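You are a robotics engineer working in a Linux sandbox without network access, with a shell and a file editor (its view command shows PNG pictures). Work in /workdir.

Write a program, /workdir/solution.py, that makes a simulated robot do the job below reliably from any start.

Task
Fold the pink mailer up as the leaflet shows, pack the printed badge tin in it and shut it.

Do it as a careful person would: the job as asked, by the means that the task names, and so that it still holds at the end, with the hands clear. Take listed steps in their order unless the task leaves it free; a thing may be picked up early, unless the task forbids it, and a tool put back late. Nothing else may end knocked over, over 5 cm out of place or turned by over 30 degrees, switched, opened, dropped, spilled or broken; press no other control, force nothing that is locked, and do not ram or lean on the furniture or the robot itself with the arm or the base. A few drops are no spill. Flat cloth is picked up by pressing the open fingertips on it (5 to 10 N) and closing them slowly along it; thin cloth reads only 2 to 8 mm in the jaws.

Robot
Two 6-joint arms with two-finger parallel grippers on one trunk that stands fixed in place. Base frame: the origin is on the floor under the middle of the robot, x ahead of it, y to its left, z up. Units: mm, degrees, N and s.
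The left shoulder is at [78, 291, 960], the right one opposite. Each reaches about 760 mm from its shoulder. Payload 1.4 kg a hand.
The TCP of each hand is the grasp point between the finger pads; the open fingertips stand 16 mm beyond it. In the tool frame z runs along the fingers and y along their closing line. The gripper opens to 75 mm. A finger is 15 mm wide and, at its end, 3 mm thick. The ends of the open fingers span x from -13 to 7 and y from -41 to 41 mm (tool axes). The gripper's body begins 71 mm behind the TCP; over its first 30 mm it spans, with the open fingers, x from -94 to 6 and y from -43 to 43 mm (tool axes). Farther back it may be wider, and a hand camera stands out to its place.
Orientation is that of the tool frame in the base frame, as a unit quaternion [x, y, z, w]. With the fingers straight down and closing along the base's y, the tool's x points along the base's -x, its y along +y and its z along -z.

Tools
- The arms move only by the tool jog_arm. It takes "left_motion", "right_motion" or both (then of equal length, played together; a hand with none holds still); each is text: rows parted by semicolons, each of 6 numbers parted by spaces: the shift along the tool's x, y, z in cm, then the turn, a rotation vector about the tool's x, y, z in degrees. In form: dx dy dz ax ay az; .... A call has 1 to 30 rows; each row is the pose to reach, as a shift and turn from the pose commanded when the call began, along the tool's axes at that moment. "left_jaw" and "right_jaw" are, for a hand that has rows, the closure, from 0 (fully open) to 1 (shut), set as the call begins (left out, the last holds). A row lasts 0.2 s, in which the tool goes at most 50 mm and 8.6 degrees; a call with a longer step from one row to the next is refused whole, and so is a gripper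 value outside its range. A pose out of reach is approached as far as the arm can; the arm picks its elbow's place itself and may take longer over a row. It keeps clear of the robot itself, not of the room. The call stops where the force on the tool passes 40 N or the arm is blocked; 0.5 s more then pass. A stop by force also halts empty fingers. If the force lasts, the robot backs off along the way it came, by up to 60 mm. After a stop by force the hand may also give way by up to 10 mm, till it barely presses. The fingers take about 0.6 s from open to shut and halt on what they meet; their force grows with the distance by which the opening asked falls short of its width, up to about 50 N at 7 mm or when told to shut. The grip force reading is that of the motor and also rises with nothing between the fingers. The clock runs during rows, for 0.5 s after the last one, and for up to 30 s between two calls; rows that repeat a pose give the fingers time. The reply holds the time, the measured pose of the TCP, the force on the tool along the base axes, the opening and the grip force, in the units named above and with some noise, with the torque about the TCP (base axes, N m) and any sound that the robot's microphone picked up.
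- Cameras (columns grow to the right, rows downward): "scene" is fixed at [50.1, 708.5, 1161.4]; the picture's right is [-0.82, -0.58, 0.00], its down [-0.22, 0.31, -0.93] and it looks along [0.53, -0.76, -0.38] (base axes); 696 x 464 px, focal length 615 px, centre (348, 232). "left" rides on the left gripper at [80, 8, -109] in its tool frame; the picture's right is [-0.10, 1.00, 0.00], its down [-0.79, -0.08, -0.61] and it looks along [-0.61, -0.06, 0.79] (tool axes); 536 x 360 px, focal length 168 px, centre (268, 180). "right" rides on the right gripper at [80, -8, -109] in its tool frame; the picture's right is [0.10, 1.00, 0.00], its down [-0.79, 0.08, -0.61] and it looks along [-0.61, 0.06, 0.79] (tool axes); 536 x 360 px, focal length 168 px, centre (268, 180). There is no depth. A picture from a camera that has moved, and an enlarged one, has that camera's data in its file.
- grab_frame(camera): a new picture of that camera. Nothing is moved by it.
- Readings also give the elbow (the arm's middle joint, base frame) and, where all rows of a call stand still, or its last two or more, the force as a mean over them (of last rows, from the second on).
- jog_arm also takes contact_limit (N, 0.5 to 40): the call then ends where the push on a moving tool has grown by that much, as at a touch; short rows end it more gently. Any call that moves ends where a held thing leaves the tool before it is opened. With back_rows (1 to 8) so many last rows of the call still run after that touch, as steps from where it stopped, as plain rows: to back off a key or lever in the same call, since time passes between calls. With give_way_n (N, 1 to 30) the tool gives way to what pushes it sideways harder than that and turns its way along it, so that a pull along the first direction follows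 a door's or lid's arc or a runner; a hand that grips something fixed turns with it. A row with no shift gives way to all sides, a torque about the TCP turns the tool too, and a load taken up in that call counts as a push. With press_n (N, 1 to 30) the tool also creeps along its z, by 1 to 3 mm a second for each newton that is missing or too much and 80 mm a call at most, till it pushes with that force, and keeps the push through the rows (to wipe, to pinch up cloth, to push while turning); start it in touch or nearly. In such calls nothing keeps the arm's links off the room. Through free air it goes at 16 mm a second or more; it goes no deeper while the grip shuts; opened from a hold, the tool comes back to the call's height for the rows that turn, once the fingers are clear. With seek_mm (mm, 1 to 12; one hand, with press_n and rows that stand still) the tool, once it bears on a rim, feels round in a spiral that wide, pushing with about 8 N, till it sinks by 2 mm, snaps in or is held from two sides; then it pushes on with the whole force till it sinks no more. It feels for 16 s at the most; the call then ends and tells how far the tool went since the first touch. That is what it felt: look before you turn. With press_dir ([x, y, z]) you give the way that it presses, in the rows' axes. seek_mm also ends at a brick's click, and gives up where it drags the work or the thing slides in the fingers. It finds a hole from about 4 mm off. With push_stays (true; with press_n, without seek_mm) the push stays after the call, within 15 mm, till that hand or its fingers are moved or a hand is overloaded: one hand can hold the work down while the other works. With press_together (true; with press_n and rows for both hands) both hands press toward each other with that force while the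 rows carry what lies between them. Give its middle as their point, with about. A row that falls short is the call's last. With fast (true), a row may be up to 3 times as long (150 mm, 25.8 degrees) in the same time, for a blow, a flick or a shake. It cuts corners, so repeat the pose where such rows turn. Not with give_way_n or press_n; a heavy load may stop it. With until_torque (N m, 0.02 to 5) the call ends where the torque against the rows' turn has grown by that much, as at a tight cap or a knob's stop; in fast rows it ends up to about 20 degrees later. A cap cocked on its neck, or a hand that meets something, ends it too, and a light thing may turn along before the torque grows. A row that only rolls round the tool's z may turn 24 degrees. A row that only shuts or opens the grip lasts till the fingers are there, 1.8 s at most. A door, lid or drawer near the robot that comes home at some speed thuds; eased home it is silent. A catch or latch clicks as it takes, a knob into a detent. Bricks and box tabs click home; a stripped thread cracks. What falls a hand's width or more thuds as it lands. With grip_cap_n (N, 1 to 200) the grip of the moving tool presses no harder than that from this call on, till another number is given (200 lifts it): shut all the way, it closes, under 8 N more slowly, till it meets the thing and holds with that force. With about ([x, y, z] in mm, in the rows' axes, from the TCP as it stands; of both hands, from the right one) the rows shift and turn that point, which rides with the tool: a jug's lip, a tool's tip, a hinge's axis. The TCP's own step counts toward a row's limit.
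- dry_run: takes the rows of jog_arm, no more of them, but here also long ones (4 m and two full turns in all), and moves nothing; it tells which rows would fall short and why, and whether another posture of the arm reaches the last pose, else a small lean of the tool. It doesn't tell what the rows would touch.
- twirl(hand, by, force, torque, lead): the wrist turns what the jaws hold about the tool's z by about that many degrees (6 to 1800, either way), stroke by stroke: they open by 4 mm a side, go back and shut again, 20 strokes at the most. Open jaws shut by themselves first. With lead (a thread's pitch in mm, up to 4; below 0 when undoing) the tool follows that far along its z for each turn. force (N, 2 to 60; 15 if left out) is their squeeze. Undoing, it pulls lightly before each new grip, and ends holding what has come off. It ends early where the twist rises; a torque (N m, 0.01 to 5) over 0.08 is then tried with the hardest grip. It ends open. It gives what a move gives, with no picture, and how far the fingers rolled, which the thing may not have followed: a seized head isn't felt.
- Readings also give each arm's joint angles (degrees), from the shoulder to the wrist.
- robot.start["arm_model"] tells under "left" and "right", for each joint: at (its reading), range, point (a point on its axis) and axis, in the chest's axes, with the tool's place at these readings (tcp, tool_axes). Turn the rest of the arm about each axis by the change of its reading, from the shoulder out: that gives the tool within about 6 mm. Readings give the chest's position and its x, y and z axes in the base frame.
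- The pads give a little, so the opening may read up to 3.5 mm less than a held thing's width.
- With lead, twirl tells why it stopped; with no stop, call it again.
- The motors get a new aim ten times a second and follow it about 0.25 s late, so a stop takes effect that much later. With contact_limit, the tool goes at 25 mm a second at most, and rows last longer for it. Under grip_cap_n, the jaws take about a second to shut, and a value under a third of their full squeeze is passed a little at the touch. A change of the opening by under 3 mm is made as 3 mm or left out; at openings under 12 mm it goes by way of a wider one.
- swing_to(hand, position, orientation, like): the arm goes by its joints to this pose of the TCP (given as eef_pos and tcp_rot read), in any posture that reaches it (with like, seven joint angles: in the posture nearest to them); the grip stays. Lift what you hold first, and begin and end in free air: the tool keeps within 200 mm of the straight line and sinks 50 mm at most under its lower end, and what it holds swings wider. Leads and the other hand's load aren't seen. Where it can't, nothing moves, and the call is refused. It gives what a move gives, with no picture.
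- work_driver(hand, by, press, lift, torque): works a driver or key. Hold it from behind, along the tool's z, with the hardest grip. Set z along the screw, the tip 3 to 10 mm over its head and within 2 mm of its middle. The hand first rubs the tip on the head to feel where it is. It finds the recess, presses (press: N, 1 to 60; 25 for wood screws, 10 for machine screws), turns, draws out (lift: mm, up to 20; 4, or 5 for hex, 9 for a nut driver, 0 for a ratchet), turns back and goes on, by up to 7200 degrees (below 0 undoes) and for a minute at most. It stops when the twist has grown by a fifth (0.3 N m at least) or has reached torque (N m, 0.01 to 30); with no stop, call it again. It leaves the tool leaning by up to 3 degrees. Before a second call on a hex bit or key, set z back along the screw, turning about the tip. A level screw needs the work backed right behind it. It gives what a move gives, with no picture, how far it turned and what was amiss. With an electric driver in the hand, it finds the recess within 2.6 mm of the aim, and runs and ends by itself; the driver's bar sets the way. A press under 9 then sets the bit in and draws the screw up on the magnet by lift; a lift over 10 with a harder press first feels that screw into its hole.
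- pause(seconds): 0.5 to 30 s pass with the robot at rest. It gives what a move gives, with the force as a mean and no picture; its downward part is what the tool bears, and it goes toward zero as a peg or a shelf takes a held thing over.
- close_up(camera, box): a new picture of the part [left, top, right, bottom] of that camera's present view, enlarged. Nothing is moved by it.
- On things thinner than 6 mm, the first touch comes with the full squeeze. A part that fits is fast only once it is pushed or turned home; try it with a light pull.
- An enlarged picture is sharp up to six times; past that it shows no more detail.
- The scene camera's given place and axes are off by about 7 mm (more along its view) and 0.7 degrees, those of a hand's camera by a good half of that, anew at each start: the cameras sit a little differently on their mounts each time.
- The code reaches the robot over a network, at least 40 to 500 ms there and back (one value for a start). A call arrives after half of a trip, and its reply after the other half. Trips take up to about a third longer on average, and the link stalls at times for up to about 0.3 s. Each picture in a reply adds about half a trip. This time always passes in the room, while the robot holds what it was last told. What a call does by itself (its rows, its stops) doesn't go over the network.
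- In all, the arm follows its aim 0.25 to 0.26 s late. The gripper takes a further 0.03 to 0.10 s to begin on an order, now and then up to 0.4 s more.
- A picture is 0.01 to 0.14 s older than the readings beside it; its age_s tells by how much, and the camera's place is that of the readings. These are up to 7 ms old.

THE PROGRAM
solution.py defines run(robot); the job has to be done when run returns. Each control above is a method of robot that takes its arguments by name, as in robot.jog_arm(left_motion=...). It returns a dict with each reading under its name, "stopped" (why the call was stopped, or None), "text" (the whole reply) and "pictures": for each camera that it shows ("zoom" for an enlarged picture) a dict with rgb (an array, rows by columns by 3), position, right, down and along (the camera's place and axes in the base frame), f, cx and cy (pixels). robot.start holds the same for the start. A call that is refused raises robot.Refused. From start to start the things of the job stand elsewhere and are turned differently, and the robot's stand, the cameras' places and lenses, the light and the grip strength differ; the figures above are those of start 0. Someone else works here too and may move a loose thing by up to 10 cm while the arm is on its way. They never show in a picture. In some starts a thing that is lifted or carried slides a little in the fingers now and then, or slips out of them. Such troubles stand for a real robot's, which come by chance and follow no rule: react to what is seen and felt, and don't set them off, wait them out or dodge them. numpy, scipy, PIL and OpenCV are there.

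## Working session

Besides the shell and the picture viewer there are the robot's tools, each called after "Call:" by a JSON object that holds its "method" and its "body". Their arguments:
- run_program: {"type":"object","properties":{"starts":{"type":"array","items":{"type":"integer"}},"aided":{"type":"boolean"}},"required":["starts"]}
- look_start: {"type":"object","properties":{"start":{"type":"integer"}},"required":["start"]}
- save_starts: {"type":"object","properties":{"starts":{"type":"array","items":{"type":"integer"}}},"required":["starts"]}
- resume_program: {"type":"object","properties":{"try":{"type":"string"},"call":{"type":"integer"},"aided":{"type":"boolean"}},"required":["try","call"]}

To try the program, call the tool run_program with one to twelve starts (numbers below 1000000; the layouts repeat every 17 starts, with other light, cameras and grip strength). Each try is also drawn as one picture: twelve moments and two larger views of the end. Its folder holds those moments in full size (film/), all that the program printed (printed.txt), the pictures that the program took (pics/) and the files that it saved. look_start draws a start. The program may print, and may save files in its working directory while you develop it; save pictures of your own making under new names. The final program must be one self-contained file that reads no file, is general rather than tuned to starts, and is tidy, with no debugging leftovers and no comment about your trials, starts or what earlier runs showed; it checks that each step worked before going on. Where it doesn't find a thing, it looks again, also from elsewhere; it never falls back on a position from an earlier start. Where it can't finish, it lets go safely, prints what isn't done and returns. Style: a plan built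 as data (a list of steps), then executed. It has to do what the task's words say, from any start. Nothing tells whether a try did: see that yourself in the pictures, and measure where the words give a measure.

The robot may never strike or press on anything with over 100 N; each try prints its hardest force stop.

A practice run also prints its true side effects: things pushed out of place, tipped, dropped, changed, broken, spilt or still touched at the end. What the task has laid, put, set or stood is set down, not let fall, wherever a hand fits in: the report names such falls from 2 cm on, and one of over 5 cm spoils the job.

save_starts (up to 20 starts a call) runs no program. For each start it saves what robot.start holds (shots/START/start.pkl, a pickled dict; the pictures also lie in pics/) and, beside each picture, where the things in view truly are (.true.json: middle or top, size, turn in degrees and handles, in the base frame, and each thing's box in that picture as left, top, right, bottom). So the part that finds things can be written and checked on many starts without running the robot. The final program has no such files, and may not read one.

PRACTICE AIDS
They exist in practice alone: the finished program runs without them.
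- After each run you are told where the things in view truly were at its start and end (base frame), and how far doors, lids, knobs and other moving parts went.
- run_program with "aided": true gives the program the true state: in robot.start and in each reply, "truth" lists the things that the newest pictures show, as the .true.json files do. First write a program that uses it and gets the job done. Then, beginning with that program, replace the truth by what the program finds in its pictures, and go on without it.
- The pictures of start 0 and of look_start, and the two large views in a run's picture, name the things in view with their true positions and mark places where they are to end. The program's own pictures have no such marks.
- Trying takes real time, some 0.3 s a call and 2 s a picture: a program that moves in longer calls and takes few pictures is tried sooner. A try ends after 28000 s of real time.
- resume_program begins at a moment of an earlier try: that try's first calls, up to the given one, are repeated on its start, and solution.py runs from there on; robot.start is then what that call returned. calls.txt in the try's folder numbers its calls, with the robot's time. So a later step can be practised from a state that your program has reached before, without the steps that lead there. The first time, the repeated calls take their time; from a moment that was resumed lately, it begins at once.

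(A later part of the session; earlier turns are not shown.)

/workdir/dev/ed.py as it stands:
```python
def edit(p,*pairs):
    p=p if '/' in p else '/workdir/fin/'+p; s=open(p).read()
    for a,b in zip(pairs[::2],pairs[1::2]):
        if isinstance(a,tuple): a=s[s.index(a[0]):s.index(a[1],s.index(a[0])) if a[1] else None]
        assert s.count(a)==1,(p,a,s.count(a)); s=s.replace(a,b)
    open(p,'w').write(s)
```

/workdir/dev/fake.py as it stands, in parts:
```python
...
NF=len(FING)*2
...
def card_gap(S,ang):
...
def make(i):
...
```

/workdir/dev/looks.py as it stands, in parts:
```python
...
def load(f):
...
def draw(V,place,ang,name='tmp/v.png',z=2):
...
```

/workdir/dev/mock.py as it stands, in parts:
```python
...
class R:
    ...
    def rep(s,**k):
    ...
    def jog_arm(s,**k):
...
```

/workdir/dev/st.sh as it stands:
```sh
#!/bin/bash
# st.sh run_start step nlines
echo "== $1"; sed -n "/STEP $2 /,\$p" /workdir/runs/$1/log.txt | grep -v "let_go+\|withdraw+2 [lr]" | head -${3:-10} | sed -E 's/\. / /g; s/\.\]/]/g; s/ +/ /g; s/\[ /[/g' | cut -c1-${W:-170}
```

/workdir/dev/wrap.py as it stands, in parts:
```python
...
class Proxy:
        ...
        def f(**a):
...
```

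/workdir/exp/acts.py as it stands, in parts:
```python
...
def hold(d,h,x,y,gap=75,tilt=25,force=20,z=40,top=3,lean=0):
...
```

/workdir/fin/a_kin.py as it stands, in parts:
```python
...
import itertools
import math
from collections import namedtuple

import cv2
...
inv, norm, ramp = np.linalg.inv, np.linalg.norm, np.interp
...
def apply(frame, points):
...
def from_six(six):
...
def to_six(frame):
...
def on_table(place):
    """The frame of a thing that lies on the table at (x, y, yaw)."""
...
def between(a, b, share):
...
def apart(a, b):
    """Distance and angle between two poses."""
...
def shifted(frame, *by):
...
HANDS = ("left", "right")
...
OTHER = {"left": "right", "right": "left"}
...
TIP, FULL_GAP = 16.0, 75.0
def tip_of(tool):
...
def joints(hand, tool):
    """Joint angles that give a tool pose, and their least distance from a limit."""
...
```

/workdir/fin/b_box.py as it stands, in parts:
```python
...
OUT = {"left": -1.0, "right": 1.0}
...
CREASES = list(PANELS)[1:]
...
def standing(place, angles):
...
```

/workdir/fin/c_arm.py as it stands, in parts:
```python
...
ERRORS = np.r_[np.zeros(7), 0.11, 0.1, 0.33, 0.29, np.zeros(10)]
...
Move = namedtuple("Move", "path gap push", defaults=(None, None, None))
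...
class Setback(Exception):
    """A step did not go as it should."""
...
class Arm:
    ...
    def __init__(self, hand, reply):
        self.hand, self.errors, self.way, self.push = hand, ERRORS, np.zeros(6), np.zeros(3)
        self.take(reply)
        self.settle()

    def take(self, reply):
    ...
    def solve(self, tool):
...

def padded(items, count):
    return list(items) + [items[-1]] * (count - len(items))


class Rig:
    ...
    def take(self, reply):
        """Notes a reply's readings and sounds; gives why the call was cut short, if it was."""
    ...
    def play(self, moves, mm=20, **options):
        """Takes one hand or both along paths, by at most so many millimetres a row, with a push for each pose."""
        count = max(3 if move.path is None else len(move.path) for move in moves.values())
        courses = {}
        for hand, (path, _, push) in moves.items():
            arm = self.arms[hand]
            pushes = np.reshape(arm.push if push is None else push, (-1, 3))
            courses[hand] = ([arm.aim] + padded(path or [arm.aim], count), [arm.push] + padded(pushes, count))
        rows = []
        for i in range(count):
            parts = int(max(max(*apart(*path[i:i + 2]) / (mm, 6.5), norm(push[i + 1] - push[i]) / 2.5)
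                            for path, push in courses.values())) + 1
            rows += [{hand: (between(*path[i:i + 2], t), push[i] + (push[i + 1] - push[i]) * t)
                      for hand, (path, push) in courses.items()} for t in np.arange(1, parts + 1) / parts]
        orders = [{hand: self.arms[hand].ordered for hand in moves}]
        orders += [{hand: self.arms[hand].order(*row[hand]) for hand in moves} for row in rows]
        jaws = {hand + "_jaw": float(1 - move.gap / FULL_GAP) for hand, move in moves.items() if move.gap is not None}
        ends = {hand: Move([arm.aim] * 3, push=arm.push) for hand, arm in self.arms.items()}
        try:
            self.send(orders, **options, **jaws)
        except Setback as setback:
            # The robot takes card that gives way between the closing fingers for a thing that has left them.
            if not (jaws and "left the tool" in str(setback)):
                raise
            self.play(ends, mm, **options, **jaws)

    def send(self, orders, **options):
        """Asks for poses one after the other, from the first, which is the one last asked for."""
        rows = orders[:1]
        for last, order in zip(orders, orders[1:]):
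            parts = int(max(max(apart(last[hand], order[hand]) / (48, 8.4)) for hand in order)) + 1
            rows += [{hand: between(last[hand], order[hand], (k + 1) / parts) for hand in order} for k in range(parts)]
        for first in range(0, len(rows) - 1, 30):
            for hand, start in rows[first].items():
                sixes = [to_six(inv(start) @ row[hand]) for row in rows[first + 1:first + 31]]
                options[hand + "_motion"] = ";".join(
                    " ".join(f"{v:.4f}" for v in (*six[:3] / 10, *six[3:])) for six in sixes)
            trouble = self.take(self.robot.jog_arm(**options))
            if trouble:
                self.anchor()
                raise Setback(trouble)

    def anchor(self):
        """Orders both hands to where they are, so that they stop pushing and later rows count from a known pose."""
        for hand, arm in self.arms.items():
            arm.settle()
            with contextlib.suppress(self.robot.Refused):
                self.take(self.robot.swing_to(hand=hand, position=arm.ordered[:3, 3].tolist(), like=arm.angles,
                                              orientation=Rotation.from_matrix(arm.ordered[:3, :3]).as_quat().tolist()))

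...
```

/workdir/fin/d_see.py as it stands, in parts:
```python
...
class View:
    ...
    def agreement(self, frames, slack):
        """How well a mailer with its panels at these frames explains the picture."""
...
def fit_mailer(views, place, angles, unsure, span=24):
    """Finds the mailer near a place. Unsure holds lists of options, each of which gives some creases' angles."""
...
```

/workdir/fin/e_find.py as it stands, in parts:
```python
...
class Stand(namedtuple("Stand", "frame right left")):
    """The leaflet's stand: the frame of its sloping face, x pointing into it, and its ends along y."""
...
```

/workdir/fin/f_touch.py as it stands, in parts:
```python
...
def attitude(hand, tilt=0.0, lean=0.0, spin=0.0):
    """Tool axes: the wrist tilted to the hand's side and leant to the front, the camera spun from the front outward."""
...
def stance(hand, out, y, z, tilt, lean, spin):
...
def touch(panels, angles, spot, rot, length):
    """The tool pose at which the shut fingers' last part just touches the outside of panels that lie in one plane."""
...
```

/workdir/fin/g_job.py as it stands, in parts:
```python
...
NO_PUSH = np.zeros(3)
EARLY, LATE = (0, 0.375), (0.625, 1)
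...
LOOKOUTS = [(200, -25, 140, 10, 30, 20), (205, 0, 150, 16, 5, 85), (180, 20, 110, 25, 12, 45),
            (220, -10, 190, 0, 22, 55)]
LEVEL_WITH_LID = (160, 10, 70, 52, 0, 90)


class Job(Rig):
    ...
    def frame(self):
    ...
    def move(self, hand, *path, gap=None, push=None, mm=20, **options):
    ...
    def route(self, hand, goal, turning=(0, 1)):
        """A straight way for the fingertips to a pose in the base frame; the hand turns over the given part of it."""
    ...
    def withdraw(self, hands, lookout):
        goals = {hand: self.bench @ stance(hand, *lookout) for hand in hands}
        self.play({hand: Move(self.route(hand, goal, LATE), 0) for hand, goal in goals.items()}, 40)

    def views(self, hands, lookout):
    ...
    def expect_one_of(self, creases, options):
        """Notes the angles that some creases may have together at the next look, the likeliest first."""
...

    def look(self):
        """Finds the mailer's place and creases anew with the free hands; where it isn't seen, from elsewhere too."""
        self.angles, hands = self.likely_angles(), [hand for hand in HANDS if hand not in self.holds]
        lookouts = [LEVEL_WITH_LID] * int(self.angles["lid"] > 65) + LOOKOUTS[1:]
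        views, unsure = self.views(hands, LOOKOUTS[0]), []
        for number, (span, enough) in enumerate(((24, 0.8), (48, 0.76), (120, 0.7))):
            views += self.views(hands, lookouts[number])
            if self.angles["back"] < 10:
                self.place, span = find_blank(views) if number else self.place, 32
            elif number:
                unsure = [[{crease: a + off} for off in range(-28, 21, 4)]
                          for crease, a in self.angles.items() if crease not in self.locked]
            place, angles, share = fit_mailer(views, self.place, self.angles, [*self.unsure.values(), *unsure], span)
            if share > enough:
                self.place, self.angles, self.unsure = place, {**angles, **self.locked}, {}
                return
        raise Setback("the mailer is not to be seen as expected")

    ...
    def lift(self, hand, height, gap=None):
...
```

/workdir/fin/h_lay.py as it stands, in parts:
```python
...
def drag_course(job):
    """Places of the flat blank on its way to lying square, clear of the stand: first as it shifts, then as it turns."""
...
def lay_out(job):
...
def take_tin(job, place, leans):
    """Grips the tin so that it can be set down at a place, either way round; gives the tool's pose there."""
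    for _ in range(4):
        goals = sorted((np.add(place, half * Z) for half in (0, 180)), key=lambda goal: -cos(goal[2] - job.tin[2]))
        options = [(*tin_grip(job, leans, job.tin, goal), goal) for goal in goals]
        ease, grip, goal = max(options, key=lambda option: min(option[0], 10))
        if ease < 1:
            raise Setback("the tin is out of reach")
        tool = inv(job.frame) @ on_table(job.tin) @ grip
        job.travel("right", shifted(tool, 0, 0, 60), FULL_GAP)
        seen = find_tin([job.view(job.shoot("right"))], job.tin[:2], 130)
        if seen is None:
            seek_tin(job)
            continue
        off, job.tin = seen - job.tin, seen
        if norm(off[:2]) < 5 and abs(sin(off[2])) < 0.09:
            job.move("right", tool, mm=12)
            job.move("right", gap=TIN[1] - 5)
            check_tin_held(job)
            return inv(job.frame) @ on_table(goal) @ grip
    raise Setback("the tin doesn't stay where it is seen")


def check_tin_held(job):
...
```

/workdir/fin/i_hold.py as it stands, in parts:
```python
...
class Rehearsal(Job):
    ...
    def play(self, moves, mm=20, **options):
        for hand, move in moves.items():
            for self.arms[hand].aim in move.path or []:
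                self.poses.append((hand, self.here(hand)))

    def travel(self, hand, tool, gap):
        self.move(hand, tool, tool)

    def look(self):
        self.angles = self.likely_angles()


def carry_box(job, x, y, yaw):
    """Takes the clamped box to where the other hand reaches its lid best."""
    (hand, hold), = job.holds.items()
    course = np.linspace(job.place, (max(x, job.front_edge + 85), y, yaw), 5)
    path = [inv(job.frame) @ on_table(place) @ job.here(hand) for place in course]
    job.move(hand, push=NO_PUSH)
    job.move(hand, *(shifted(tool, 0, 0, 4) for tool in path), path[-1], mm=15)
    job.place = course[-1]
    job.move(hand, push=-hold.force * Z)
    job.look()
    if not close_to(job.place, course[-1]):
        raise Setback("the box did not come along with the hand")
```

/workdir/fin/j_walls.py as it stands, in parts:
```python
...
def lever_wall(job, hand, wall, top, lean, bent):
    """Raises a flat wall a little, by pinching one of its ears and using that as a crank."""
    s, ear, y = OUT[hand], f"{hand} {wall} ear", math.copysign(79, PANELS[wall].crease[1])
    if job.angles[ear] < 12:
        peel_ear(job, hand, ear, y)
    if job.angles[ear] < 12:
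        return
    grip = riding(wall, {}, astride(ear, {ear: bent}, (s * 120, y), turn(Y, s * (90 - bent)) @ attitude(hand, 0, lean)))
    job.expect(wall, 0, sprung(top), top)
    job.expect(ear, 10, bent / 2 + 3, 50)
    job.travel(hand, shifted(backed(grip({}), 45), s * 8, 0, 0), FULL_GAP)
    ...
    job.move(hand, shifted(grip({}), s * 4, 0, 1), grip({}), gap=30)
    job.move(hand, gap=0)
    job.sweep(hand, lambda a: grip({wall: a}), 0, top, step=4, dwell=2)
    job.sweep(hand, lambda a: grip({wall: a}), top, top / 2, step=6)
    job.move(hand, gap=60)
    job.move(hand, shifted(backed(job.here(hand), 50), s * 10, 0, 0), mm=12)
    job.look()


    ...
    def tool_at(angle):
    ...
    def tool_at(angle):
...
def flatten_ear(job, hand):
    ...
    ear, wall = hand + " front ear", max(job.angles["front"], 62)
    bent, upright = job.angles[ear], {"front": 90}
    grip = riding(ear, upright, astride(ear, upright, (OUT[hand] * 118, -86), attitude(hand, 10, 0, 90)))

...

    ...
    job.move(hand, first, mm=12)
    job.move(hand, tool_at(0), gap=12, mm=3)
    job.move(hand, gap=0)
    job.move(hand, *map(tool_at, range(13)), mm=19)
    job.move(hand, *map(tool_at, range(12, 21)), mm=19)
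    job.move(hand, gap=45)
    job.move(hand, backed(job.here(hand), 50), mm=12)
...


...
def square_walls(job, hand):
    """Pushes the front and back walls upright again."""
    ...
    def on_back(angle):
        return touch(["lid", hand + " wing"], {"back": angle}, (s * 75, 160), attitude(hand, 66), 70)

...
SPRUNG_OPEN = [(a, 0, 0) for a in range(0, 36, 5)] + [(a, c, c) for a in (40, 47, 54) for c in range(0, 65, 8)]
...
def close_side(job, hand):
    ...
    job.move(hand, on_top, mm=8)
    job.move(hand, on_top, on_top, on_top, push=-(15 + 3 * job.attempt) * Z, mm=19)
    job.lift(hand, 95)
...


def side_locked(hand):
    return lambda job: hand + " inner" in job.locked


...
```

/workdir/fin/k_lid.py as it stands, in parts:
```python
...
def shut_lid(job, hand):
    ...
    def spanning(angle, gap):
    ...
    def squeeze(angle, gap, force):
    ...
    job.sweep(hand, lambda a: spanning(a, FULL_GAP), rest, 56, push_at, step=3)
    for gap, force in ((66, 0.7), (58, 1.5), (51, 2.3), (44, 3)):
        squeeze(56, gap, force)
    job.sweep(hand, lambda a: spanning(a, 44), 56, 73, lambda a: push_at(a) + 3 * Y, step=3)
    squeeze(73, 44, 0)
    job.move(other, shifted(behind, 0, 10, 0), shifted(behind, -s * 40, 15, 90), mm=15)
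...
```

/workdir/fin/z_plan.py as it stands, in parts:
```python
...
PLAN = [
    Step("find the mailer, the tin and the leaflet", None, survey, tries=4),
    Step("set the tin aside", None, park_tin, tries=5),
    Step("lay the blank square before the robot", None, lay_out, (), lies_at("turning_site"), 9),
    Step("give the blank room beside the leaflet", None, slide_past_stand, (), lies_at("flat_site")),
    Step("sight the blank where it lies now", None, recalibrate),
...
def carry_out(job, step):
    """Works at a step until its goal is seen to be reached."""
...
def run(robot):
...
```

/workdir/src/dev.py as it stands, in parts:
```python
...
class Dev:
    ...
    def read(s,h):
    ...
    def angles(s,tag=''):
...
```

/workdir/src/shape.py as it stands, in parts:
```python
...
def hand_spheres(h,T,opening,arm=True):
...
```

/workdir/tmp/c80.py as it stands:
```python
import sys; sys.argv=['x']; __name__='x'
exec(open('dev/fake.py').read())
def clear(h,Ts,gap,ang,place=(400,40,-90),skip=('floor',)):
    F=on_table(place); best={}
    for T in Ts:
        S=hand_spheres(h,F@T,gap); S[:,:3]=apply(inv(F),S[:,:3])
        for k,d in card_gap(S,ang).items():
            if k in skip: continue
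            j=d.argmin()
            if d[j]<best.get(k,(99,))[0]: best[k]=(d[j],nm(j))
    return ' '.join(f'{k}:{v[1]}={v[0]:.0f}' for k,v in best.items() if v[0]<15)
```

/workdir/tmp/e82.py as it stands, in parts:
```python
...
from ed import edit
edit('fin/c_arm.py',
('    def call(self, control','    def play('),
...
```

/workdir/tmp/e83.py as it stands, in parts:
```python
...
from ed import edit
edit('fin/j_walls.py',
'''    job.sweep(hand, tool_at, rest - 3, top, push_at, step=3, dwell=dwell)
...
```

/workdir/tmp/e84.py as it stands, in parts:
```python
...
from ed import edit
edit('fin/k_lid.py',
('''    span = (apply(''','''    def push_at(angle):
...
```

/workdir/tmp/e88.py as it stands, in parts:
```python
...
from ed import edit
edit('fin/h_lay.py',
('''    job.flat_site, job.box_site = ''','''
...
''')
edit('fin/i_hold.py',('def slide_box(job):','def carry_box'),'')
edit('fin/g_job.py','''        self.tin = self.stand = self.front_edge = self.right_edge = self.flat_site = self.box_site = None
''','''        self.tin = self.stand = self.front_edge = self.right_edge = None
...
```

```bash
cd /workdir; python3 dev/odd.py 065 22
```

```text
== 18 [625] END t=1451
== 19 [560] GAVE UP it doesn't stay as it should
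  S2 [70] SETBACK drag+10 stopped in row 21 (left hand): the force on the tool passed its limit at 40 N (the readings are from after the stop); t
  S2 [72] let_go+9 l aim [-59 146 4] err [-23 -19 5] push [0 0 0] gap 74.2
  S2 [87] look[(0.2), (0.93)] [320 5 -74] err [-4 -1 0]
  S22 looks:  | 
  S22 [471] SETBACK take_tin+17 the tin is not in the fingers
  S24 looks:  lw=39(63) |  lw=40(64) |  lw=40(64)
  S24 [560] SETBACK withdraw+2 it doesn't stay as it should
== 20 [664] END t=1714
== 21 [713] END t=1564
  S2 [71] look[(0.2), (0.89)] [292 4 -4] err [-1 -2 -0]
  S2 [74] drag+10 l aim [31 161 6] err [-34 4 -1] push [3 -1 -8] gap 0.0
  S2 [84] look[(0.19), (0.9)] [294 -4 -17] err [-2 -1 -0]
  S5 [175] peel_ear+11 l aim [-92 79 51] err [-17 0 -20] push [3 0 -7] gap 40.3
  S8 looks:  |  back=65 tuck=-5(0) lw=-2 |  tuck=-2
  S8 [245] look[(0.26), (0.93)] [352 8 -78] err [-1 -1 -0] back=65 tuck=-5(0) lw=-2
  S33 [690] SETBACK squeeze+1 stopped in row 3 (right hand): the held thing left the tool; the commanded pose is now the measured one
== 23 [663] END t=1438
  S21 looks:  lo=90 lt=78(70) li=99(109) |  lo=48(90) lt=56(70) li=56(108) |  lo=90 lt=79 li=99 |  lt=90 li=90
== 24 [620] END t=1320
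== 25 [635] END t=1445
  S9 looks:  lfe=8 |  lfe=34 |  front=19
  S28 [537] SETBACK crease_wing+18 stopped in row 3 (right hand): the held thing left the tool; the commanded pose is now the measured one
== 26 [680] END t=1623
  S5 looks:  lbe=7 |  lbe=37 |  back=27
  S7 looks:  back=55 lbe=30 |  back=88 lbe=-3 rbe=-18
  S7 [136] push_back_wall+18 l aim [-25 11 17] err [-15 41 10] push [-0 -1 -10] gap 0.0
  S7 [139] push_back_wall+19 l aim [-25 17 28] err [-13 36 2] push [-0 -2 -9] gap 0.0
  S9 looks:  lfe=12 |  lfe=36 |  front=20
  S33 looks:  lid=69 tuck=108 |  lid=90 tuck=90
  S33 [633] REFUSED swing_to it found no way there; nothing moved
  S33 [634] REFUSED swing_to it found no way there; nothing moved
  S33 [634] SETBACK reach_lid+4 stopped in row 7 (right hand): the held thing left the tool; the commanded pose is now the measured one
== 28 [739] END t=1758
  S5 looks:  lbe=4 |  lbe=34 |  back=26
  S7 looks:  back=56 lbe=27 |  back=88 lbe=-4 rbe=-17
  S7 [187] push_back_wall+18 l aim [-25 11 17] err [-15 40 8] push [0 -1 -10] gap 0.0
  S7 [190] push_back_wall+19 l aim [-25 17 28] err [-14 32 -0] push [0 -2 -9] gap 0.0
  S9 looks:  lfe=6 |  lfe=34 |  front=20
  S11 looks:  |  lfe=3
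  S11 [288] SETBACK flatten_ear+16 stopped in row 1 (right hand): the force on the tool passed its limit at 40 N (the readings are from after the 
  S17 [404] square_walls+20 r aim [75 64 105] err [2 10 -31] push [-0 -1 0] gap 0.0
  S20 looks:  back=90 |  tuck=-6(-1) ro=90 rt=78 ri=99 |  tuck=-6(-1) lfe=88(92) lbe=95(90) rt=90 ri=90
  S33 [716] SETBACK squeeze+1 stopped in row 3 (right hand): the held thing left the tool; the commanded pose is now the measured one
== 31 [620] END t=1327
== 32 [683] END t=1418
  S11 looks:  |  front=50 lfe=3
  S11 [202] SETBACK flatten_ear+16 stopped in row 1 (right hand): the force on the tool passed its limit at 40 N (the readings are from after the 
  S20 looks:  lfe=88(93) ro=91 rt=78(70) ri=99(109) |  lfe=87(93) ro=48(90) rt=57(70) ri=57(108) |  lfe=87(93) ro=90 rt=79 ri=99 |  lfe=87(93) rt=90 ri=90
== 33 [657] END t=1485
  S11 looks:  |  front=50 lfe=4
  S11 [213] SETBACK flatten_ear+16 stopped in row 1 (right hand): the force on the tool passed its limit at 40 N (the readings are from after the 
  S24 looks:  tuck=-6 lw=39(64) lt=90(81) li=90(98) |  lw=64 lt=90(81) li=90(98)
  S33 [634] SETBACK squeeze+1 stopped in row 3 (right hand): the held thing left the tool; the commanded pose is now the measured one
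```

```bash
cd /workdir && cat dev/looks.py; W=130 dev/st.sh 065_start19 23 7; W=130 dev/st.sh 065_start33 21 6; W=200 dev/st.sh 065_start19 0 14 | cut -c1-200; W=130 dev/st.sh 065_start28 17 5
```

```text
import sys,glob,pickle,time
exec(''.join(open(f).read() for f in sorted(glob.glob('fin/[a-f]_*.py'))))
from PIL import Image
np.set_printoptions(precision=1,suppress=True,linewidth=200)
def short(k): return ''.join(w[0] for w in k.split()) if ' ' in k else k
def load(f):
    V,place,ang,unsure,a,(tp,ta)=pickle.load(open(f,'rb')); return [View(*v) for v in V],place,ang,unsure,tp,ta
def draw(V,place,ang,name='tmp/v.png',z=2):
    ims=[]
    for v in V:
        im=cv2.resize(v.rgb.astype(np.uint8),None,fx=z,fy=z,interpolation=cv2.INTER_CUBIC); rim=v.rim(inv(v.camera)@standing(place,ang))
        for p in rim.pixel: cv2.circle(im,tuple(int(x) for x in (p+.5)*z),1,(0,255,255),-1)
        c=np.clip(np.median(rim.pixel,0),(150,110),(386,250)).astype(int)*z; ims.append(im[c[1]-110*z:c[1]+110*z,c[0]-150*z:c[0]+150*z])
    Image.fromarray(np.hstack(ims)).save(name)
def wrong(a,ta,t=4.5): return ' '.join(f'{short(k)}={a[k]:.0f}({v:.0f})' for k,v in ta.items() if abs(a[k]-v)>t and 'top' not in k)
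== 065_start19
[511] STEP 23 bring the left wing within reach t=1091
[523] look[(0.94)] [388 39 -85] err [-2 -1 0] 
[524] STEP 24 bend the left wing t=1116
[536] look[(0.92)] [388 39 -85] err [-2 -1 -0] lw=39(63)
[548] look[(0.92)] [388 39 -85] err [-3 -1 0] lw=40(64)
[560] look[(0.92)] [389 39 -85] err [-2 -1 0] lw=40(64)
[560] SETBACK withdraw+2 it doesn't stay as it should
== 065_start33
[410] STEP 21 roll the left side over the ears and lock it t=924
[424] heard: click, click
[434] look[(0.96)] [399 44 -81] err [9 -2 -1] lo=89 lt=80 li=99
[444] look[(0.96)] [403 31 -83] err [9 -3 -0] lt=90(81) li=90(98)
[445] STEP 22 pack the tin t=1004
[446] take_tin+9 r aim [327 21 69] err [-2 -0 -1] push [0 0 0] gap 75.1
== 065_start19
[0] STEP 0 find the mailer, the tin and the leaflet t=0
[21] calib [12] misfit 0.89
[21] tin [324 -164 -22] ([326.0, -163.0, 752.0], 158.0)
[21] edges [134 -417 606] site [333 40 -87]
[21] at [305 64 16] err [-3 -2 0] 
[22] STEP 1 set the tin aside t=30
[24] tin [323 -164 -21] ([326.0, -163.0, 752.0], 158.0)
[34] tin [463 -291 -90] ([468.0, -287.0, 752.0], 89.0)
[35] STEP 2 lay the blank square before the robot t=59
[45] look[(0.88)] [377 7 17] err [-2 -2 -0] 
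[48] drag+10 l aim [104 126 6] err [-11 8 -0] push [3 -2 -8] gap 0.0
[55] look[(0.9)] [373 -4 -18] err [-4 -1 0] 
[65] look[(0.93)] [352 3 -43] err [-3 -1 0] 
[70] SETBACK drag+10 stopped in row 21 (left hand): the force on the tool passed its limit at 40 N (the readings are from after the stop); the commanded pose is now the measured one
== 065_start28
[397] STEP 17 square the walls t=963
[404] square_walls+20 r aim [75 64 105] err [2 10 -31] push [-0 -1 0] gap 0.0
[405] square_walls+21 r aim [165 94 109] err [1 8 -14] push [0 0 0] gap 0.0
[409] look[(0.92)] [406 44 -84] err [6 -3 -0] front=87 back=82
[410] STEP 18 lift the left side flap t=996
```

```bash
cd /workdir && W=110 dev/st.sh 065_start26 33 32 | grep -v "+1 l \|shut_lid+2[0-3]"; for s in 21 28 33; do grep -B2 -A6 "SETBACK squeeze" runs/065_start$s/log.txt | grep " r aim" | sed -E 's/\. / /g; s/\.\]/]/g; s/ +/ /g'; echo; done
```

```text
== 065_start26
[616] STEP 33 tuck the flap in t=1471
[621] shut_lid+24 r aim [28 -13 111] err [1 -3 1] push [0 0 0] gap 75.0
[622] shut_lid+25 r aim [28 -28 85] err [1 -4 -0] push [0 -1 -1] gap 75.0
[623] squeeze+1 r aim [28 -24 85] err [1 -6 -1] push [0 -0 -1] gap 66.1
[624] squeeze+1 r aim [28 -20 86] err [0 -6 -0] push [-0 1 -1] gap 58.3
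[625] squeeze+1 r aim [28 -16 86] err [0 -4 -1] push [-0 2 -1] gap 51.7
[626] squeeze+1 r aim [28 -13 86] err [-3 -3 3] push [-0 2 -1] gap 44.1
[627] shut_lid+28 r aim [28 -19 65] err [-2 -3 2] push [-0 2 -2] gap 44.5
[628] squeeze+1 r aim [28 -19 65] err [-3 -5 1] push [0 -1 -2] gap 44.5
[629] shut_lid+30 l aim [-8 80 127] err [0 1 1] push [0 0 0] gap 0.0
[630] reach_lid+2 l aim [-150 -25 131] err [-0 -3 -1] push [0 0 0] gap 0.0
[631] reach_lid+3 l aim [-40 -23 111] err [0 -1 -0] push [0 0 0] gap 0.0
[633] REFUSED swing_to it found no way there; nothing moved
[634] REFUSED swing_to it found no way there; nothing moved
[634] SETBACK reach_lid+4 stopped in row 7 (right hand): the held thing left the tool; the commanded pose is n
[634] reach_lid+4 l aim [-39 -25 75] err [0 0 0] push [0 0 0] gap 0.0
[648] look[(0.96)] [384 13 -85] err [2 -3 -0] lid=69 tuck=108
[653] shut_lid+24 r aim [28 -33 65] err [-0 -0 1] push [0 0 0] gap 75.0
[654] shut_lid+25 r aim [28 -29 85] err [1 -3 -2] push [0 -0 -0] gap 75.0
[687] squeeze+1 r aim [ 28 -15 87] err [ 0 -5 -1] push [ 0 2 -1] gap 51.5
[691] play+24 r aim [ 28 -11 87] err [-4 -2 4] push [-0 2 -1] gap 42.6
[691] play+24 r aim [ 28 -11 87] err [-4 -2 4] push [-0 2 -1] gap 42.6
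[692] shut_lid+28 r aim [ 28 -18 66] err [-3 -1 5] push [ 0 2 -2] gap 42.6
[693] squeeze+1 r aim [ 28 -18 66] err [-4 -3 5] push [-0 -1 -2] gap 42.6

[713] squeeze+1 r aim [ 28 -16 86] err [ 0 -3 -2] push [ 0 2 -1] gap 51.5
[717] play+24 r aim [ 28 -13 86] err [-3 -1 4] push [ 0 2 -1] gap 42.6
[717] play+24 r aim [ 28 -13 86] err [-3 -1 4] push [ 0 2 -1] gap 42.6
[718] shut_lid+28 r aim [ 28 -19 65] err [-2 -0 4] push [ 0 2 -2] gap 42.6
[719] squeeze+1 r aim [ 28 -19 65] err [-3 -3 3] push [ 0 -1 -2] gap 42.6

[631] squeeze+1 r aim [ 28 -16 86] err [ 1 -3 -1] push [-0 2 -1] gap 51.3
[635] play+24 r aim [ 28 -12 87] err [-3 -1 4] push [-0 2 -1] gap 42.6
[635] play+24 r aim [ 28 -12 87] err [-3 -1 4] push [-0 2 -1] gap 42.6
[636] shut_lid+28 r aim [ 28 -19 65] err [-2 -0 4] push [-0 2 -2] gap 42.6
[637] squeeze+1 r aim [ 28 -19 65] err [-3 -3 4] push [ 0 -1 -2] gap 42.6
```

```bash
cd /workdir && W=110 dev/st.sh 065_start28 11 40 | grep -v STEP; grep -h "close_side+12" runs/062_*/log.txt | sed -E 's/.*(err \[[^]]*\]).*/\1/; s/\. / /g; s/ +/ /g' | tr '\n' ' '; grep -h "edges\|  *tin " runs/065_start28/log.txt | head -4; grep -c square_walls runs/06[25]_*/log.txt | grep -v ":0"; python3 - <<'E'
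exec(open('dev/looks.py').read())
V,place,ang,unsure,tp,ta=load('runs/065_start19/look536.pkl')
p,a,s=fit_mailer(V,place,ang,unsure)
for w in range(20,90,4): print(w,np.array([v.agreement(standing(p,{**a,'left wing':w}),2.5) for v in V]),end='; ')
draw(V,p,a)
E
```

```text
== 065_start28
[288] SETBACK flatten_ear+16 stopped in row 1 (right hand): the force on the tool passed its limit at 40 N (th
[302] look[(0.88)] [403 42 -86] err [5 -3 -0] 
[317] look[(0.88)] [403 43 -84] err [6 -2 -0] lfe=3
[319] keep_hold+5 r aim [46 16 6] err [5 -9 -8] push [0 0 -26] gap 12.5
[340] look[(0.86)] [403 43 -84] err [6 -2 0] front=86 lfe=-3 rfe=-13
[354] look[(0.84)] [403 44 -84] err [5 -2 -0] front=69 lfe=90(93)
[364] look[(0.85)] [404 44 -84] err [6 -2 -0] back=71 lbe=89
[372] look[(0.86)] [403 44 -84] err [5 -2 -0] 
[385] look[(0.91)] [404 44 -84] err [5 -2 -0] rfe=92(95)
[396] look[(0.93)] [405 44 -84] err [5 -2 -0] back=74 rbe=90(93)
[404] square_walls+20 r aim [75 64 105] err [2 10 -31] push [-0 -1 0] gap 0.0
[405] square_walls+21 r aim [165 94 109] err [1 8 -14] push [0 0 0] gap 0.0
[409] look[(0.92)] [406 44 -84] err [6 -3 -0] front=87 back=82
[417] look[(0.88)] [405 45 -83] err [5 -2 -0] rfe=90(95)
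[431] look[(0.89)] [404 45 -83] err [5 -2 -0] lo=23 rfe=91(95)
[446] look[(0.89)] [403 44 -83] err [5 -2 -0] ro=22
[458] look[(0.93)] [404 43 -83] err [6 -2 -1] back=90
[470] heard: click, click
[480] look[(0.92)] [405 46 -83] err [5 -2 -0] tuck=-6(-1) ro=90 rt=78 ri=99
[490] look[(0.91)] [405 46 -83] err [5 -2 -0] tuck=-6(-1) lfe=88(92) lbe=95(90) rt=90 ri=90
[507] heard: click, click
[517] look[(0.94)] [411 39 -82] err [6 -2 -0] lbe=95(90) lo=90 lt=79 li=99
[527] look[(0.95)] [411 39 -82] err [6 -2 -0] lbe=90 lt=90 li=90
[529] take_tin+9 r aim [318 84 69] err [1 -0 -2] push [0 0 0] gap 74.6
[530] tin [540 -266 -90] ([536.0, -261.0, 752.0], -90.0)
[531] take_tin+16 r aim [318 84 9] err [0 -2 -2] push [0 0 0] gap 74.6
[532] take_tin+17 r aim [318 84 9] err [1 -1 -3] push [0 0 0] gap 55.0
[533] carry_tin+6 r aim [318 84 23] err [1 -4 -5] push [0 0 0] gap 55.0
err [-1 -3 -0.] err [ 2 -3 -1.] err [-1 -3 -1.] err [ 0 -2 -2.] err [ 0 -3 0.] err [ 0 -3 -3.] err [-1 -2 0.] err [ 2 -2 -0.] err [-1 -2 -0.] err [ 1 -2 0.] err [-2 -4 1.] err [ 1 -2 -1.] err [-1 -3 -0.] err [ 2 -3 -1.] err [-1 -2 -1.] err [ 2 -3 -3.] [0] STEP 0 find the mailer, the tin and the leaflet t=0
[21] tin [ 525. -119.  -58.] ([523.0, -117.0, 752.0], -58.0)
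[21] edges [ 290. -345.  680.] site [368.  40. -87.]
[22] STEP 1 set the tin aside t=34
runs/065_start28/log.txt:2
20 [495.7 104.8]; 24 [500.6 108.8]; 28 [508.5 109.1]; 32 [516.  108.9]; 36 [523.3 109.7]; 40 [522.  109.9]; 44 [517.7 110. ]; 48 [514.4 110. ]; 52 [516.9 110. ]; 56 [515.6 109.9]; 60 [515.7 109.9]; 64 [515.3 109.9]; 68 [514.5 109.8]; 72 [513.8 109.7]; 76 [513.4 109.7]; 80 [513.6 109.7]; 84 [513.3 109.7]; 88 [514.5 109.7]; 
```

View /workdir/tmp/v.png

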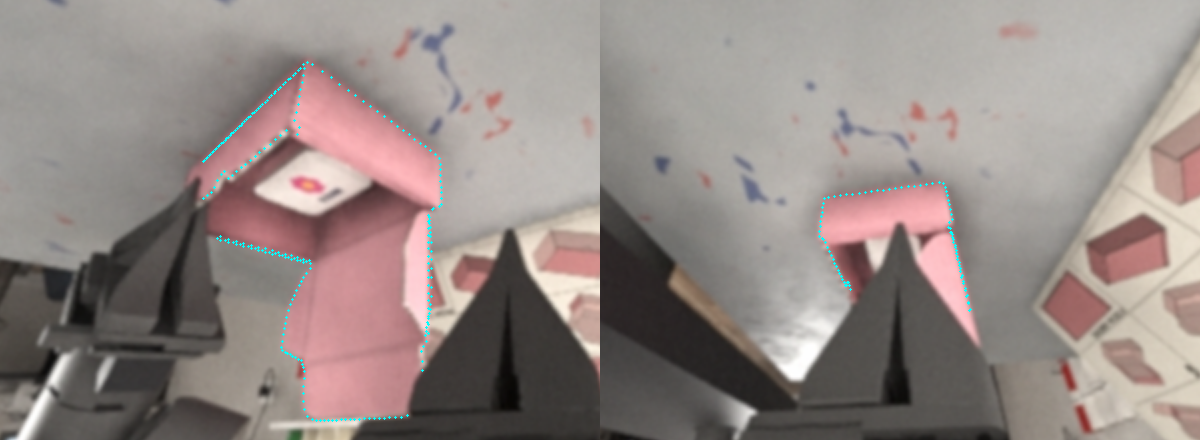

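```bash
cd /workdir && cat > tmp/c92.py <<'E'
exec(open('tmp/c80.py').read())
def st(run,call):
    d=pickle.loads(pickle.load(open(f'runs/{run}/states.pkl','rb'))[call])[0]; job=make(0)
    for h in HANDS: job.arms[h].__dict__.update(d['arms'][h])
    d.pop('arms'); d['holds']={h:(Press if len(v)>4 else Clamp)(*v) for h,v in d['holds'].items()}; d['stand']=Stand(*d['stand']); job.__dict__.update(d); job.show=True; return job
E
cat > tmp/c93.py <<'E'
exec(open('tmp/c92.py').read())
job=st('065_start28',397); arm=job.arms['right']; print(arm.errors[:6]*10, job.angles['back'])
ob=lambda a:touch(["lid","right wing"],{"back":a},(75,160),attitude('right',66),70)
for T in (stance('right',170,0,110,45,0,45),shifted(ob(66),80,0,10),ob(66),ob(90),shifted(ob(78),90,0,10)): print(tip_of(T),*arm.solve(job.frame@T))
square_walls(job,'right')
job=st('065_start19',35); job.place=np.array([352,3,-43.]); print(drag_course(job)); lay_out(job)
E
python3 tmp/c93.py; sed -n '400,406p' runs/065_start28/calls.txt; sed -n '66,69p' runs/065_start19/calls.txt;  grep "^\[7[0-9]\]" runs/065_start19/log.txt | cut -c1-120
```

```text
[ -0.  -5.  -1. -21.   9.  11.] 73.6851686749425
[170.   0. 110.] [ 10.  38.  88.  51.  45. -40.] 37.32690899094189
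[155. 121.  96.] [ 4. 88. 14. 83. 24. -5.] -12.405339871010199
[ 75. 121.  86.] [13. 89. 14. 64. 25. 15.] -1.973961843737868
[ 75.  64. 105.] [13. 60. 68. 37. 25. 17.] 22.930263982277673
[165.  94. 109.] [ 3. 84. 18. 86. 24. -8.] -0.8573520932717429
      square_walls+19 r 22 jm=-10q3 | 
      square_walls+20 r 8 jm=0q4 | 
      square_walls+21 r 14 jm=2q3 | 
      withdraw+2 r 22 jm=6q3 | 
[[array([348.,   8., -43.])], [array([345.,  11., -48.]), array([343.,  14., -53.]), array([340.,  17., -58.]), array([336.,  21., -63.]), array([332.,  24., -67.]), array([329.,  28., -72.]), array([329.,  32., -77.]), array([330.,  36., -82.]), array([333.,  40., -87.])]]
   drag [-104.   96.] [118.  -8.] [352.   3. -43.] [333.  40. -87.]
400 970.7 s jog_arm
401 972.2 s jog_arm
402 976.0 s jog_arm
403 979.4 s jog_arm
404 983.2 s jog_arm
405 985.4 s jog_arm
406 989.7 s jog_arm
66 128.6 s jog_arm
67 131.0 s jog_arm
68 135.9 s jog_arm
69 136.7 s swing_to
[70] SETBACK drag+10 stopped in row 21 (left hand): the force on the tool passed its limit at 40 N (the readings are fro
[72]     let_go+9 l aim [-59. 146.   4.] err [-23. -19.   5.] push [0. 0. 0.] gap 74.2
```

```bash
cd /workdir && cat > dev/replay.py <<'E'
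"""replay.py RUN first last : fake-run each step from the recorded states, aggregate the margins"""
import sys; ARG=sys.argv[1:]
exec(open('tmp/c92.py').read())
import io,re,contextlib,multiprocessing as mp
def one(run):
    out=[]
    for call,b in pickle.load(open(f'runs/{run}/states.pkl','rb')).items():
        n=pickle.loads(b)[1]
        if not int(ARG[1])<=n<=int(ARG[2]): continue
        globals()['job']=job=st(run,call); f=io.StringIO()
        for a in job.arms.values(): a.__dict__.pop('tool',None)
        with contextlib.redirect_stdout(f):
            try: carry_out(job,PLAN[n])
            except Setback as e: print('FAIL',e)
        out+=[(n,run[-2:],l) for l in f.getvalue().splitlines()]
    return out
runs=[r[5:] for r in sorted(glob.glob(f'runs/{ARG[0]}_*'))]; q=mp.Queue(); ps=[mp.Process(target=lambda r=r:q.put(one(r))) for r in runs]; [p.start() for p in ps]
W={}
for _ in ps:
    for n,r,l in q.get(timeout=500):
        w=l.split()
        if w[0]=='FAIL': print(n,r,l)
        for k,v,x in re.findall(r'(jm|trunk|tab|arms|stand)=(-?\d+)(\S*)',l.split('|')[0]):
            if int(v)<{'jm':3,'trunk':-5,'tab':5,'arms':20,'stand':5}[k]: W.setdefault((n,w[0],w[1],k),[]).append((int(v),x,r))
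for k in sorted(W): print(*k,*min(W[k]),len({r for _,_,r in W[k]}),'runs')
E
nproc; OMP_NUM_THREADS=1 timeout 560 python3 dev/replay.py 065 1 35
```

```text
2
5 lever_wall+14 l trunk -17 hub 21 1 runs
5 lever_wall+15 l trunk -17 hub 21 1 runs
6 push_back_wall+17 l tab 1 rail 24 12 runs
6 push_back_wall+18 l tab 1 rail 24 12 runs
9 lever_wall+10 l trunk -11 cam 33 3 runs
9 lever_wall+11 l trunk -8 cam 33 2 runs
10 push_front_wall+14 l trunk -9 hub 33 3 runs
10 push_front_wall+15 l trunk -9 hub 33 3 runs
11 flatten_ear+13 l trunk -32 hub 33 11 runs
11 flatten_ear+14 l trunk -29 hub 21 11 runs
11 flatten_ear+15 l trunk -11 hub 33 4 runs
11 flatten_ear+17 l trunk -11 hub 33 4 runs
11 flatten_ear+18 l trunk -7 hub 33 1 runs
11 flatten_ear+20 l trunk -23 hub 33 7 runs
11 withdraw+2 l trunk -16 hub 33 6 runs
17 square_walls+19 r jm -11 q3 33 8 runs
17 square_walls+20 r jm 0 q4 28 3 runs
17 square_walls+21 r jm 2 q3 28 1 runs
20 square_walls+19 r jm -4 q3 28 1 runs
20 square_walls+21 r jm 0 q3 28 1 runs
33 reach_lid+4 l arms 13 fing/fing 18 11 runs
33 shut_lid+33 r arms 8 fing/fing 18 11 runs
```

```bash
cd /workdir && cat > tmp/c94.py <<'E'
exec(open('tmp/c80.py').read())
out=[]
for tilt,lean,spin,x,y in itertools.product((50,58,66),(-15,0,15),(0,20,40,60),(75,90),(160,175)):
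    jm=99; cl=99
    for h in HANDS:
        s=OUT[h]; ob=lambda a:touch(["lid",h+" wing"],{"back":a},(s*x,y),attitude(h,tilt,lean,spin),70)
        b=62 if h=='right' else 68
        Ts=[shifted(ob(b),s*80,0,10),ob(b),ob(90),shifted(ob(78),s*90,0,10)]
        jm=min(jm,*(joints(h,on_table(p)@T)[1] for T in Ts for p in ((408,45,-84),(400,40,-90))))
    if jm<3: continue
    for a in (66,78,90):
        F=on_table((400,40,-90)); S=hand_spheres(h,F@ob(a),0); S[:,:3]=apply(inv(F),S[:,:3])
        ang={k:0 for k in CREASES}; ang.update({'back':a,'front':87,**{k:90 for k in CREASES if 'ear' in k}})
        cl=min(cl,*(d[NF:].min() for d in card_gap(S,ang).values()))
    out.append((min(jm,cl),tilt,lean,spin,x,y,jm,cl))
for o in sorted(out,reverse=True)[:12]: print(np.array(o[1:]))
E
python3 tmp/c94.py
```

```text
[ 58.  15.  60.  90. 160.  20.  28.]
[ 50.  15.  60.  90. 175.  18.  33.]
[ 50.  15.  60.  90. 160.  18.  20.]
[ 66.  15.  60.  90. 160.  18.  32.]
[ 58.  15.  60.  90. 175.  17.  35.]
[ 66.  15.  60.  75. 160.  17.  17.]
[ 66.  15.  60.  90. 175.  17.  39.]
[ 58.  15.  60.  75. 175.  16.  19.]
[ 58.  15.  40.  90. 160.  15.  28.]
[ 66.  15.  60.  75. 175.  15.  23.]
[ 50.  15.  40.  90. 160.  15.  23.]
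[ 66.  15.  40.  90. 160.  14.  34.]
```

```bash
cd /workdir && cp -r fin tmp/fin_065 && python3 - <<'E'
import sys; sys.path.insert(0,'dev')
from ed import edit
edit('a_kin.py','import math\n','import math\nimport re\n')
edit('c_arm.py',
'''        self.hand, self.errors, self.way, self.push = hand, ERRORS, np.zeros(6), np.zeros(3)
''','''        self.hand, self.errors, self.way, self.gripping = hand, ERRORS, np.zeros(6), False
''',
('        jaws = {hand + "_jaw"','    def anchor'),'''        for hand, move in moves.items():
            if move.gap is not None:
                options[hand + "_jaw"], self.arms[hand].gripping = float(1 - move.gap / FULL_GAP), False
        self.send(orders, **options)

    def send(self, orders, patience=3, **options):
        """Asks for poses one after the other, from the first, which is the one last asked for."""
        rows = orders[:1]
        for last, order in zip(orders, orders[1:]):
            parts = int(max(max(apart(last[hand], order[hand]) / (48, 8.4)) for hand in order)) + 1
            rows += [{hand: between(last[hand], order[hand], (k + 1) / parts) for hand in order} for k in range(parts)]
        while len(rows) > 1:
            motions = {hand + "_motion": ";".join(row_text(inv(start) @ row[hand]) for row in rows[1:31])
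                       for hand, start in rows[0].items()}
            trouble = self.take(self.robot.jog_arm(**motions, **options))
            # The robot also takes card that merely gives way between the fingers for a thing that has left them.
            lost = re.search(r"row (\\d+) \\((left|right) hand\\): the held thing left", trouble)
            if lost and patience and not self.arms[lost[2]].gripping:
                return self.send(self.remaining(rows, int(lost[1]), lost[2]), patience - 1, **options)
            if trouble:
                self.anchor()
                raise Setback(trouble)
            rows = rows[30:]

    def remaining(self, rows, number, halted):
        """What is left of rows that were cut short in one of them, where one hand was ordered to its reading."""
        number, arm = np.clip(number, 1, len(rows) - 1), self.arms[halted]
        start = {hand: between(rows[number - 1][hand], rows[number][hand], 0.75) for hand in rows[0]}
        return [{**start, halted: arm.reading}] + [{halted: arm.ordered, **row} for row in padded(rows[number:], 3)]

''',
'''def padded(''','''def row_text(shift):
    six = to_six(shift)
    return " ".join(f"{value:.4f}" for value in (*six[:3] / 10, *six[3:]))


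def padded(''')
edit('g_job.py',
'''LEVEL_WITH_LID = (160, 10, 70, 52, 0, 90)
''','''LEVEL_WITH_LID, FACING_WING = (160, 10, 70, 52, 0, 90), (85, -25, 140, 10, 28, 0)
''',
'''        self.play({hand: Move(self.route(hand, goal, LATE), 0) for hand, goal in goals.items()}, 40)
''','''        gap = FULL_GAP if lookout == FACING_WING else 0
        self.play({hand: Move(self.route(hand, goal, LATE), gap) for hand, goal in goals.items()}, 40)
''',
'''    def look(self):
''','''    def best_lookouts(self):
        if self.angles["lid"] > 65:
            return [LEVEL_WITH_LID, *LOOKOUTS[1:]]
        if any((hand + " wing",) in self.unsure for hand in HANDS) and self.holds:
            return [FACING_WING, *LOOKOUTS[2:]]
        return LOOKOUTS[1:]

    def look(self):
''',
'''        lookouts = [LEVEL_WITH_LID] * int(self.angles["lid"] > 65) + LOOKOUTS[1:]
        views, unsure = self.views(hands, LOOKOUTS[0]), []
''','''        views, lookouts, unsure = self.views(hands, LOOKOUTS[0]), self.best_lookouts(), []
''',
'''                    act()
''','''                    act()
        self.anchor()
''')
edit('i_hold.py','''    job.move(hand, gap=0)
    job.move(hand, tool)
''','''    job.move(hand, gap=0)
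    job.move(hand, tool)
    job.arms[hand].gripping = True
''')
edit('h_lay.py','''            check_tin_held(job)
            return inv''','''            check_tin_held(job)
            job.arms["right"].gripping = True
            return inv''')
edit('j_walls.py',
'(s * 75, 160), attitude(hand, 66), 70)','(s * 85, 160), attitude(hand, 58, 8, 50), 70)',
'''    job.move(hand, tool_at(0), gap=12, mm=3)
    job.move(hand, gap=0)
''','''    job.move(hand, tool_at(0), gap=12, mm=3)
    job.move(hold.hand, push=NO_PUSH)
    job.move(hand, gap=0)
    job.move(hold.hand, push=-hold.force * Z)
''',
'''    bent, upright = job.angles[ear], {"front": 90}
''','''    bent, upright, hold = job.angles[ear], {"front": 90}, job.holds[OTHER[hand]]
''',
('''    job.move(hand, on_top, on_top, on_top, push''','def side_locked'),'''    job.move(hand, on_top, on_top, on_top, push=(-2 * OUT[hand], 0, -15 - 2 * job.attempt), mm=19)
    stayed_on = norm(tip_of(job.arms[hand].tool) - tip_of(job.arms[hand].aim)) < 9
    job.lift(hand, 95)
    if job.clicks and stayed_on:
        job.locked.update(dict.fromkeys((*creases, hand + " front ear", hand + " back ear"), 90))
        job.angles.update(job.locked)
    elif not job.clicks:
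        job.expect_one_of(creases, SPRUNG_OPEN[::-1])
    job.look()


''')
edit('k_lid.py','((66, 0.7), (58, 1.5), (51, 2.3), (44, 3))','((66, 0.7), (58, 1.5), (52, 2.3), (47, 3))','spanning(a, 44), 56','spanning(a, 47), 56','squeeze(73, 44, 0)','squeeze(73, 47, 0)')
E
grep -A12 "^\[434\]" runs/065_start33/log.txt | grep -v "take_tin\|carry" | head -3; grep -h "close_side" runs/065_*/log.txt | head; OMP_NUM_THREADS=1 timeout 560 python3 dev/replay.py 065 17 28; dev/f.sh 0 17 17;  dev/f.sh 0 24 29 show
```

```text
[434]   look[(0.96)] [399.  44. -81.] err [ 9. -2. -1.]  lo=89 lt=80 li=99
[444]   look[(0.96)] [403.  31. -83.] err [ 9. -3. -0.]  lt=90(81) li=90(98)
[445] STEP 22 pack the tin t=1004
== 0 [367 40 -87] [502 -181 51]
== 0 [367 40 -87] [502 -181 51]
 24 bend the left wing
 25 crease the left wing
 26 bring the right wing within reach
 27 bend the right wing
 28 crease the right wing
 29 bend the tuck flap
```

```bash
cd /workdir && python3 - <<'E'
import sys; sys.path.insert(0,'dev')
from ed import edit
edit('j_walls.py',
('''    stayed_on = norm''','def side_locked'),'''    job.lift(hand, 95)
    if not job.clicks:
        job.expect_one_of(creases, SPRUNG_OPEN[::-1])
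    before = job.place
    job.look()
    # A box that has shifted has dodged the push.
    if job.clicks and norm(job.place - before) < 6:
        job.locked.update(dict.fromkeys((*creases, hand + " front ear", hand + " back ear"), 90))
        job.angles.update(job.locked)


''')
E
cat dev/mock.py
```

```text
"""runs solution.py against an ideal robot with the low-level vision stubbed"""
import os,sys,pickle
src=open('/workdir/solution.py').read(); L=pickle.load(open('/workdir/dev/layouts.pkl','rb')); S=pickle.load(open('/workdir/shots/0/start.pkl','rb'))
import json; TR=json.load(open('/workdir/shots/0/pics/000_scene.true.json'))['things']
os.makedirs('/tmp/mock',exist_ok=True); os.chdir('/tmp/mock'); os.system('rm -f /tmp/mock/*')
a,_,b=src.partition('\nLAST='); exec(compile(a,'solution','exec'))
P0,T0,ST,EX,EY=L[int(sys.argv[1]) if len(sys.argv)>1 else 0]; J=[]
_ji=Job.__init__
def ji(s,r): _ji(s,r); J.append(s)
Job.__init__=ji
def vinit(s,p,c,b): s.camera=c
View.__init__=vinit
find_blank=lambda v:P0 if J[0].place is None else J[0].place; sight_blank=lambda s,v,p:Sighting(s,None,None); fit_errors=lambda r,p:({h:ERRORS for h in HANDS},p,.5)
find_stand=lambda *a:Stand(*ST); find_tin=lambda *a,**k:T0 if J[0].tin is None else J[0].tin; find_table_edge=lambda v,a,*r:(EX,EY)[a]; fit_mailer=lambda v,p,a,*r,**k:(np.array(p,float),dict(a),1.)
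class R:
    start=S
    class Refused(Exception): pass
    T={h:pose(Rotation.from_quat(S[h+'_tcp_rot']).as_matrix(),S[h+'_eef_pos']) for h in HANDS}; G={h:75 for h in HANDS}; t=0; n=0
    def rep(s,**k):
        s.n+=1; r={'text':'','stopped':None,'t':s.t,**k}
        for h in HANDS: r.update({h+'_eef_pos':s.T[h][:3,3],h+'_tcp_rot':Rotation.from_matrix(s.T[h][:3,:3]).as_quat(),h+'_finger_gap':s.G[h],h+'_joint angles':[0]*7,h+'_wrist_force':[0,0,0]})
        return r
    def jog_arm(s,**k):
        for h in HANDS:
            if h+'_jaw' in k: g=75*(1-k[h+'_jaw']); assert 0<=k[h+'_jaw']<=1; s.G[h]=54 if abs(g-50)<.1 else max(g,2)
            if h+'_motion' in k: rows=k[h+'_motion'].split(';'); s.T[h]=s.T[h]@from_six(np.array(rows[-1].split(),float)*[10,10,10,1,1,1])
        s.t+=.2*len(rows)+.8; return s.rep(text='heard: click, click' if k.get('grip_cap_n',200)<20 else '')
    def swing_to(s,**k): return s.rep()
    pause=swing_to
    def grab_frame(s,camera): return s.rep(pictures={camera:S['pictures'][camera]},truth=TR)
    def close_up(s,**k): return s.rep(pictures={'zoom':S['pictures']['scene']},truth=TR)
if b: exec(compile('LAST='+b,'wrap','exec')); _d=pickle.dump; pickle.dump=lambda o,f:pickle.dumps(o)
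r=R(); run(r); print('mock ok t=%.0f calls=%d'%(r.t,r.n))
if b: os.system("grep -E 'CRASH|SETBACK|GAVE' log.txt | head -5 | cut -c1-700")
```

```bash
cd /workdir && python3 - <<'E'
import sys; sys.path.insert(0,'dev')
from ed import edit
edit('dev/mock.py','''    def jog_arm(s,**k):
''','''    def jog_arm(s,**k):
        if len(sys.argv)>2 and s.n%23==0 and not any(a.gripping for a in J[0].arms.values()):
            for h in HANDS:
                if h+'_motion' in k: P=[np.eye(4)]+[from_six(np.array(r.split(),float)*[10,10,10,1,1,1]) for r in k[h+'_motion'].split(';')]; i=1+s.n%(len(P)-1); s.T[h]=s.T[h]@between(P[i-1],P[i],.75)
            print('x',end=''); return s.rep(stopped=f'stopped in row {i} ({HANDS[s.n%2]} hand): the held thing left the tool; the')
''',"r=R(); run(r);","r=R(); run(r); print([apart(r.T[h],J[0].arms[h].ordered) for h in HANDS]);")
E
python3 dev/mk.py trace=11,17,20,21,33 && python3 dev/mock.py 2 inject | tail -5
```

```text
xxxxxxxxxxxxxxx[array([0., 0.]), array([0., 0.])]
mock ok t=1256 calls=620
```

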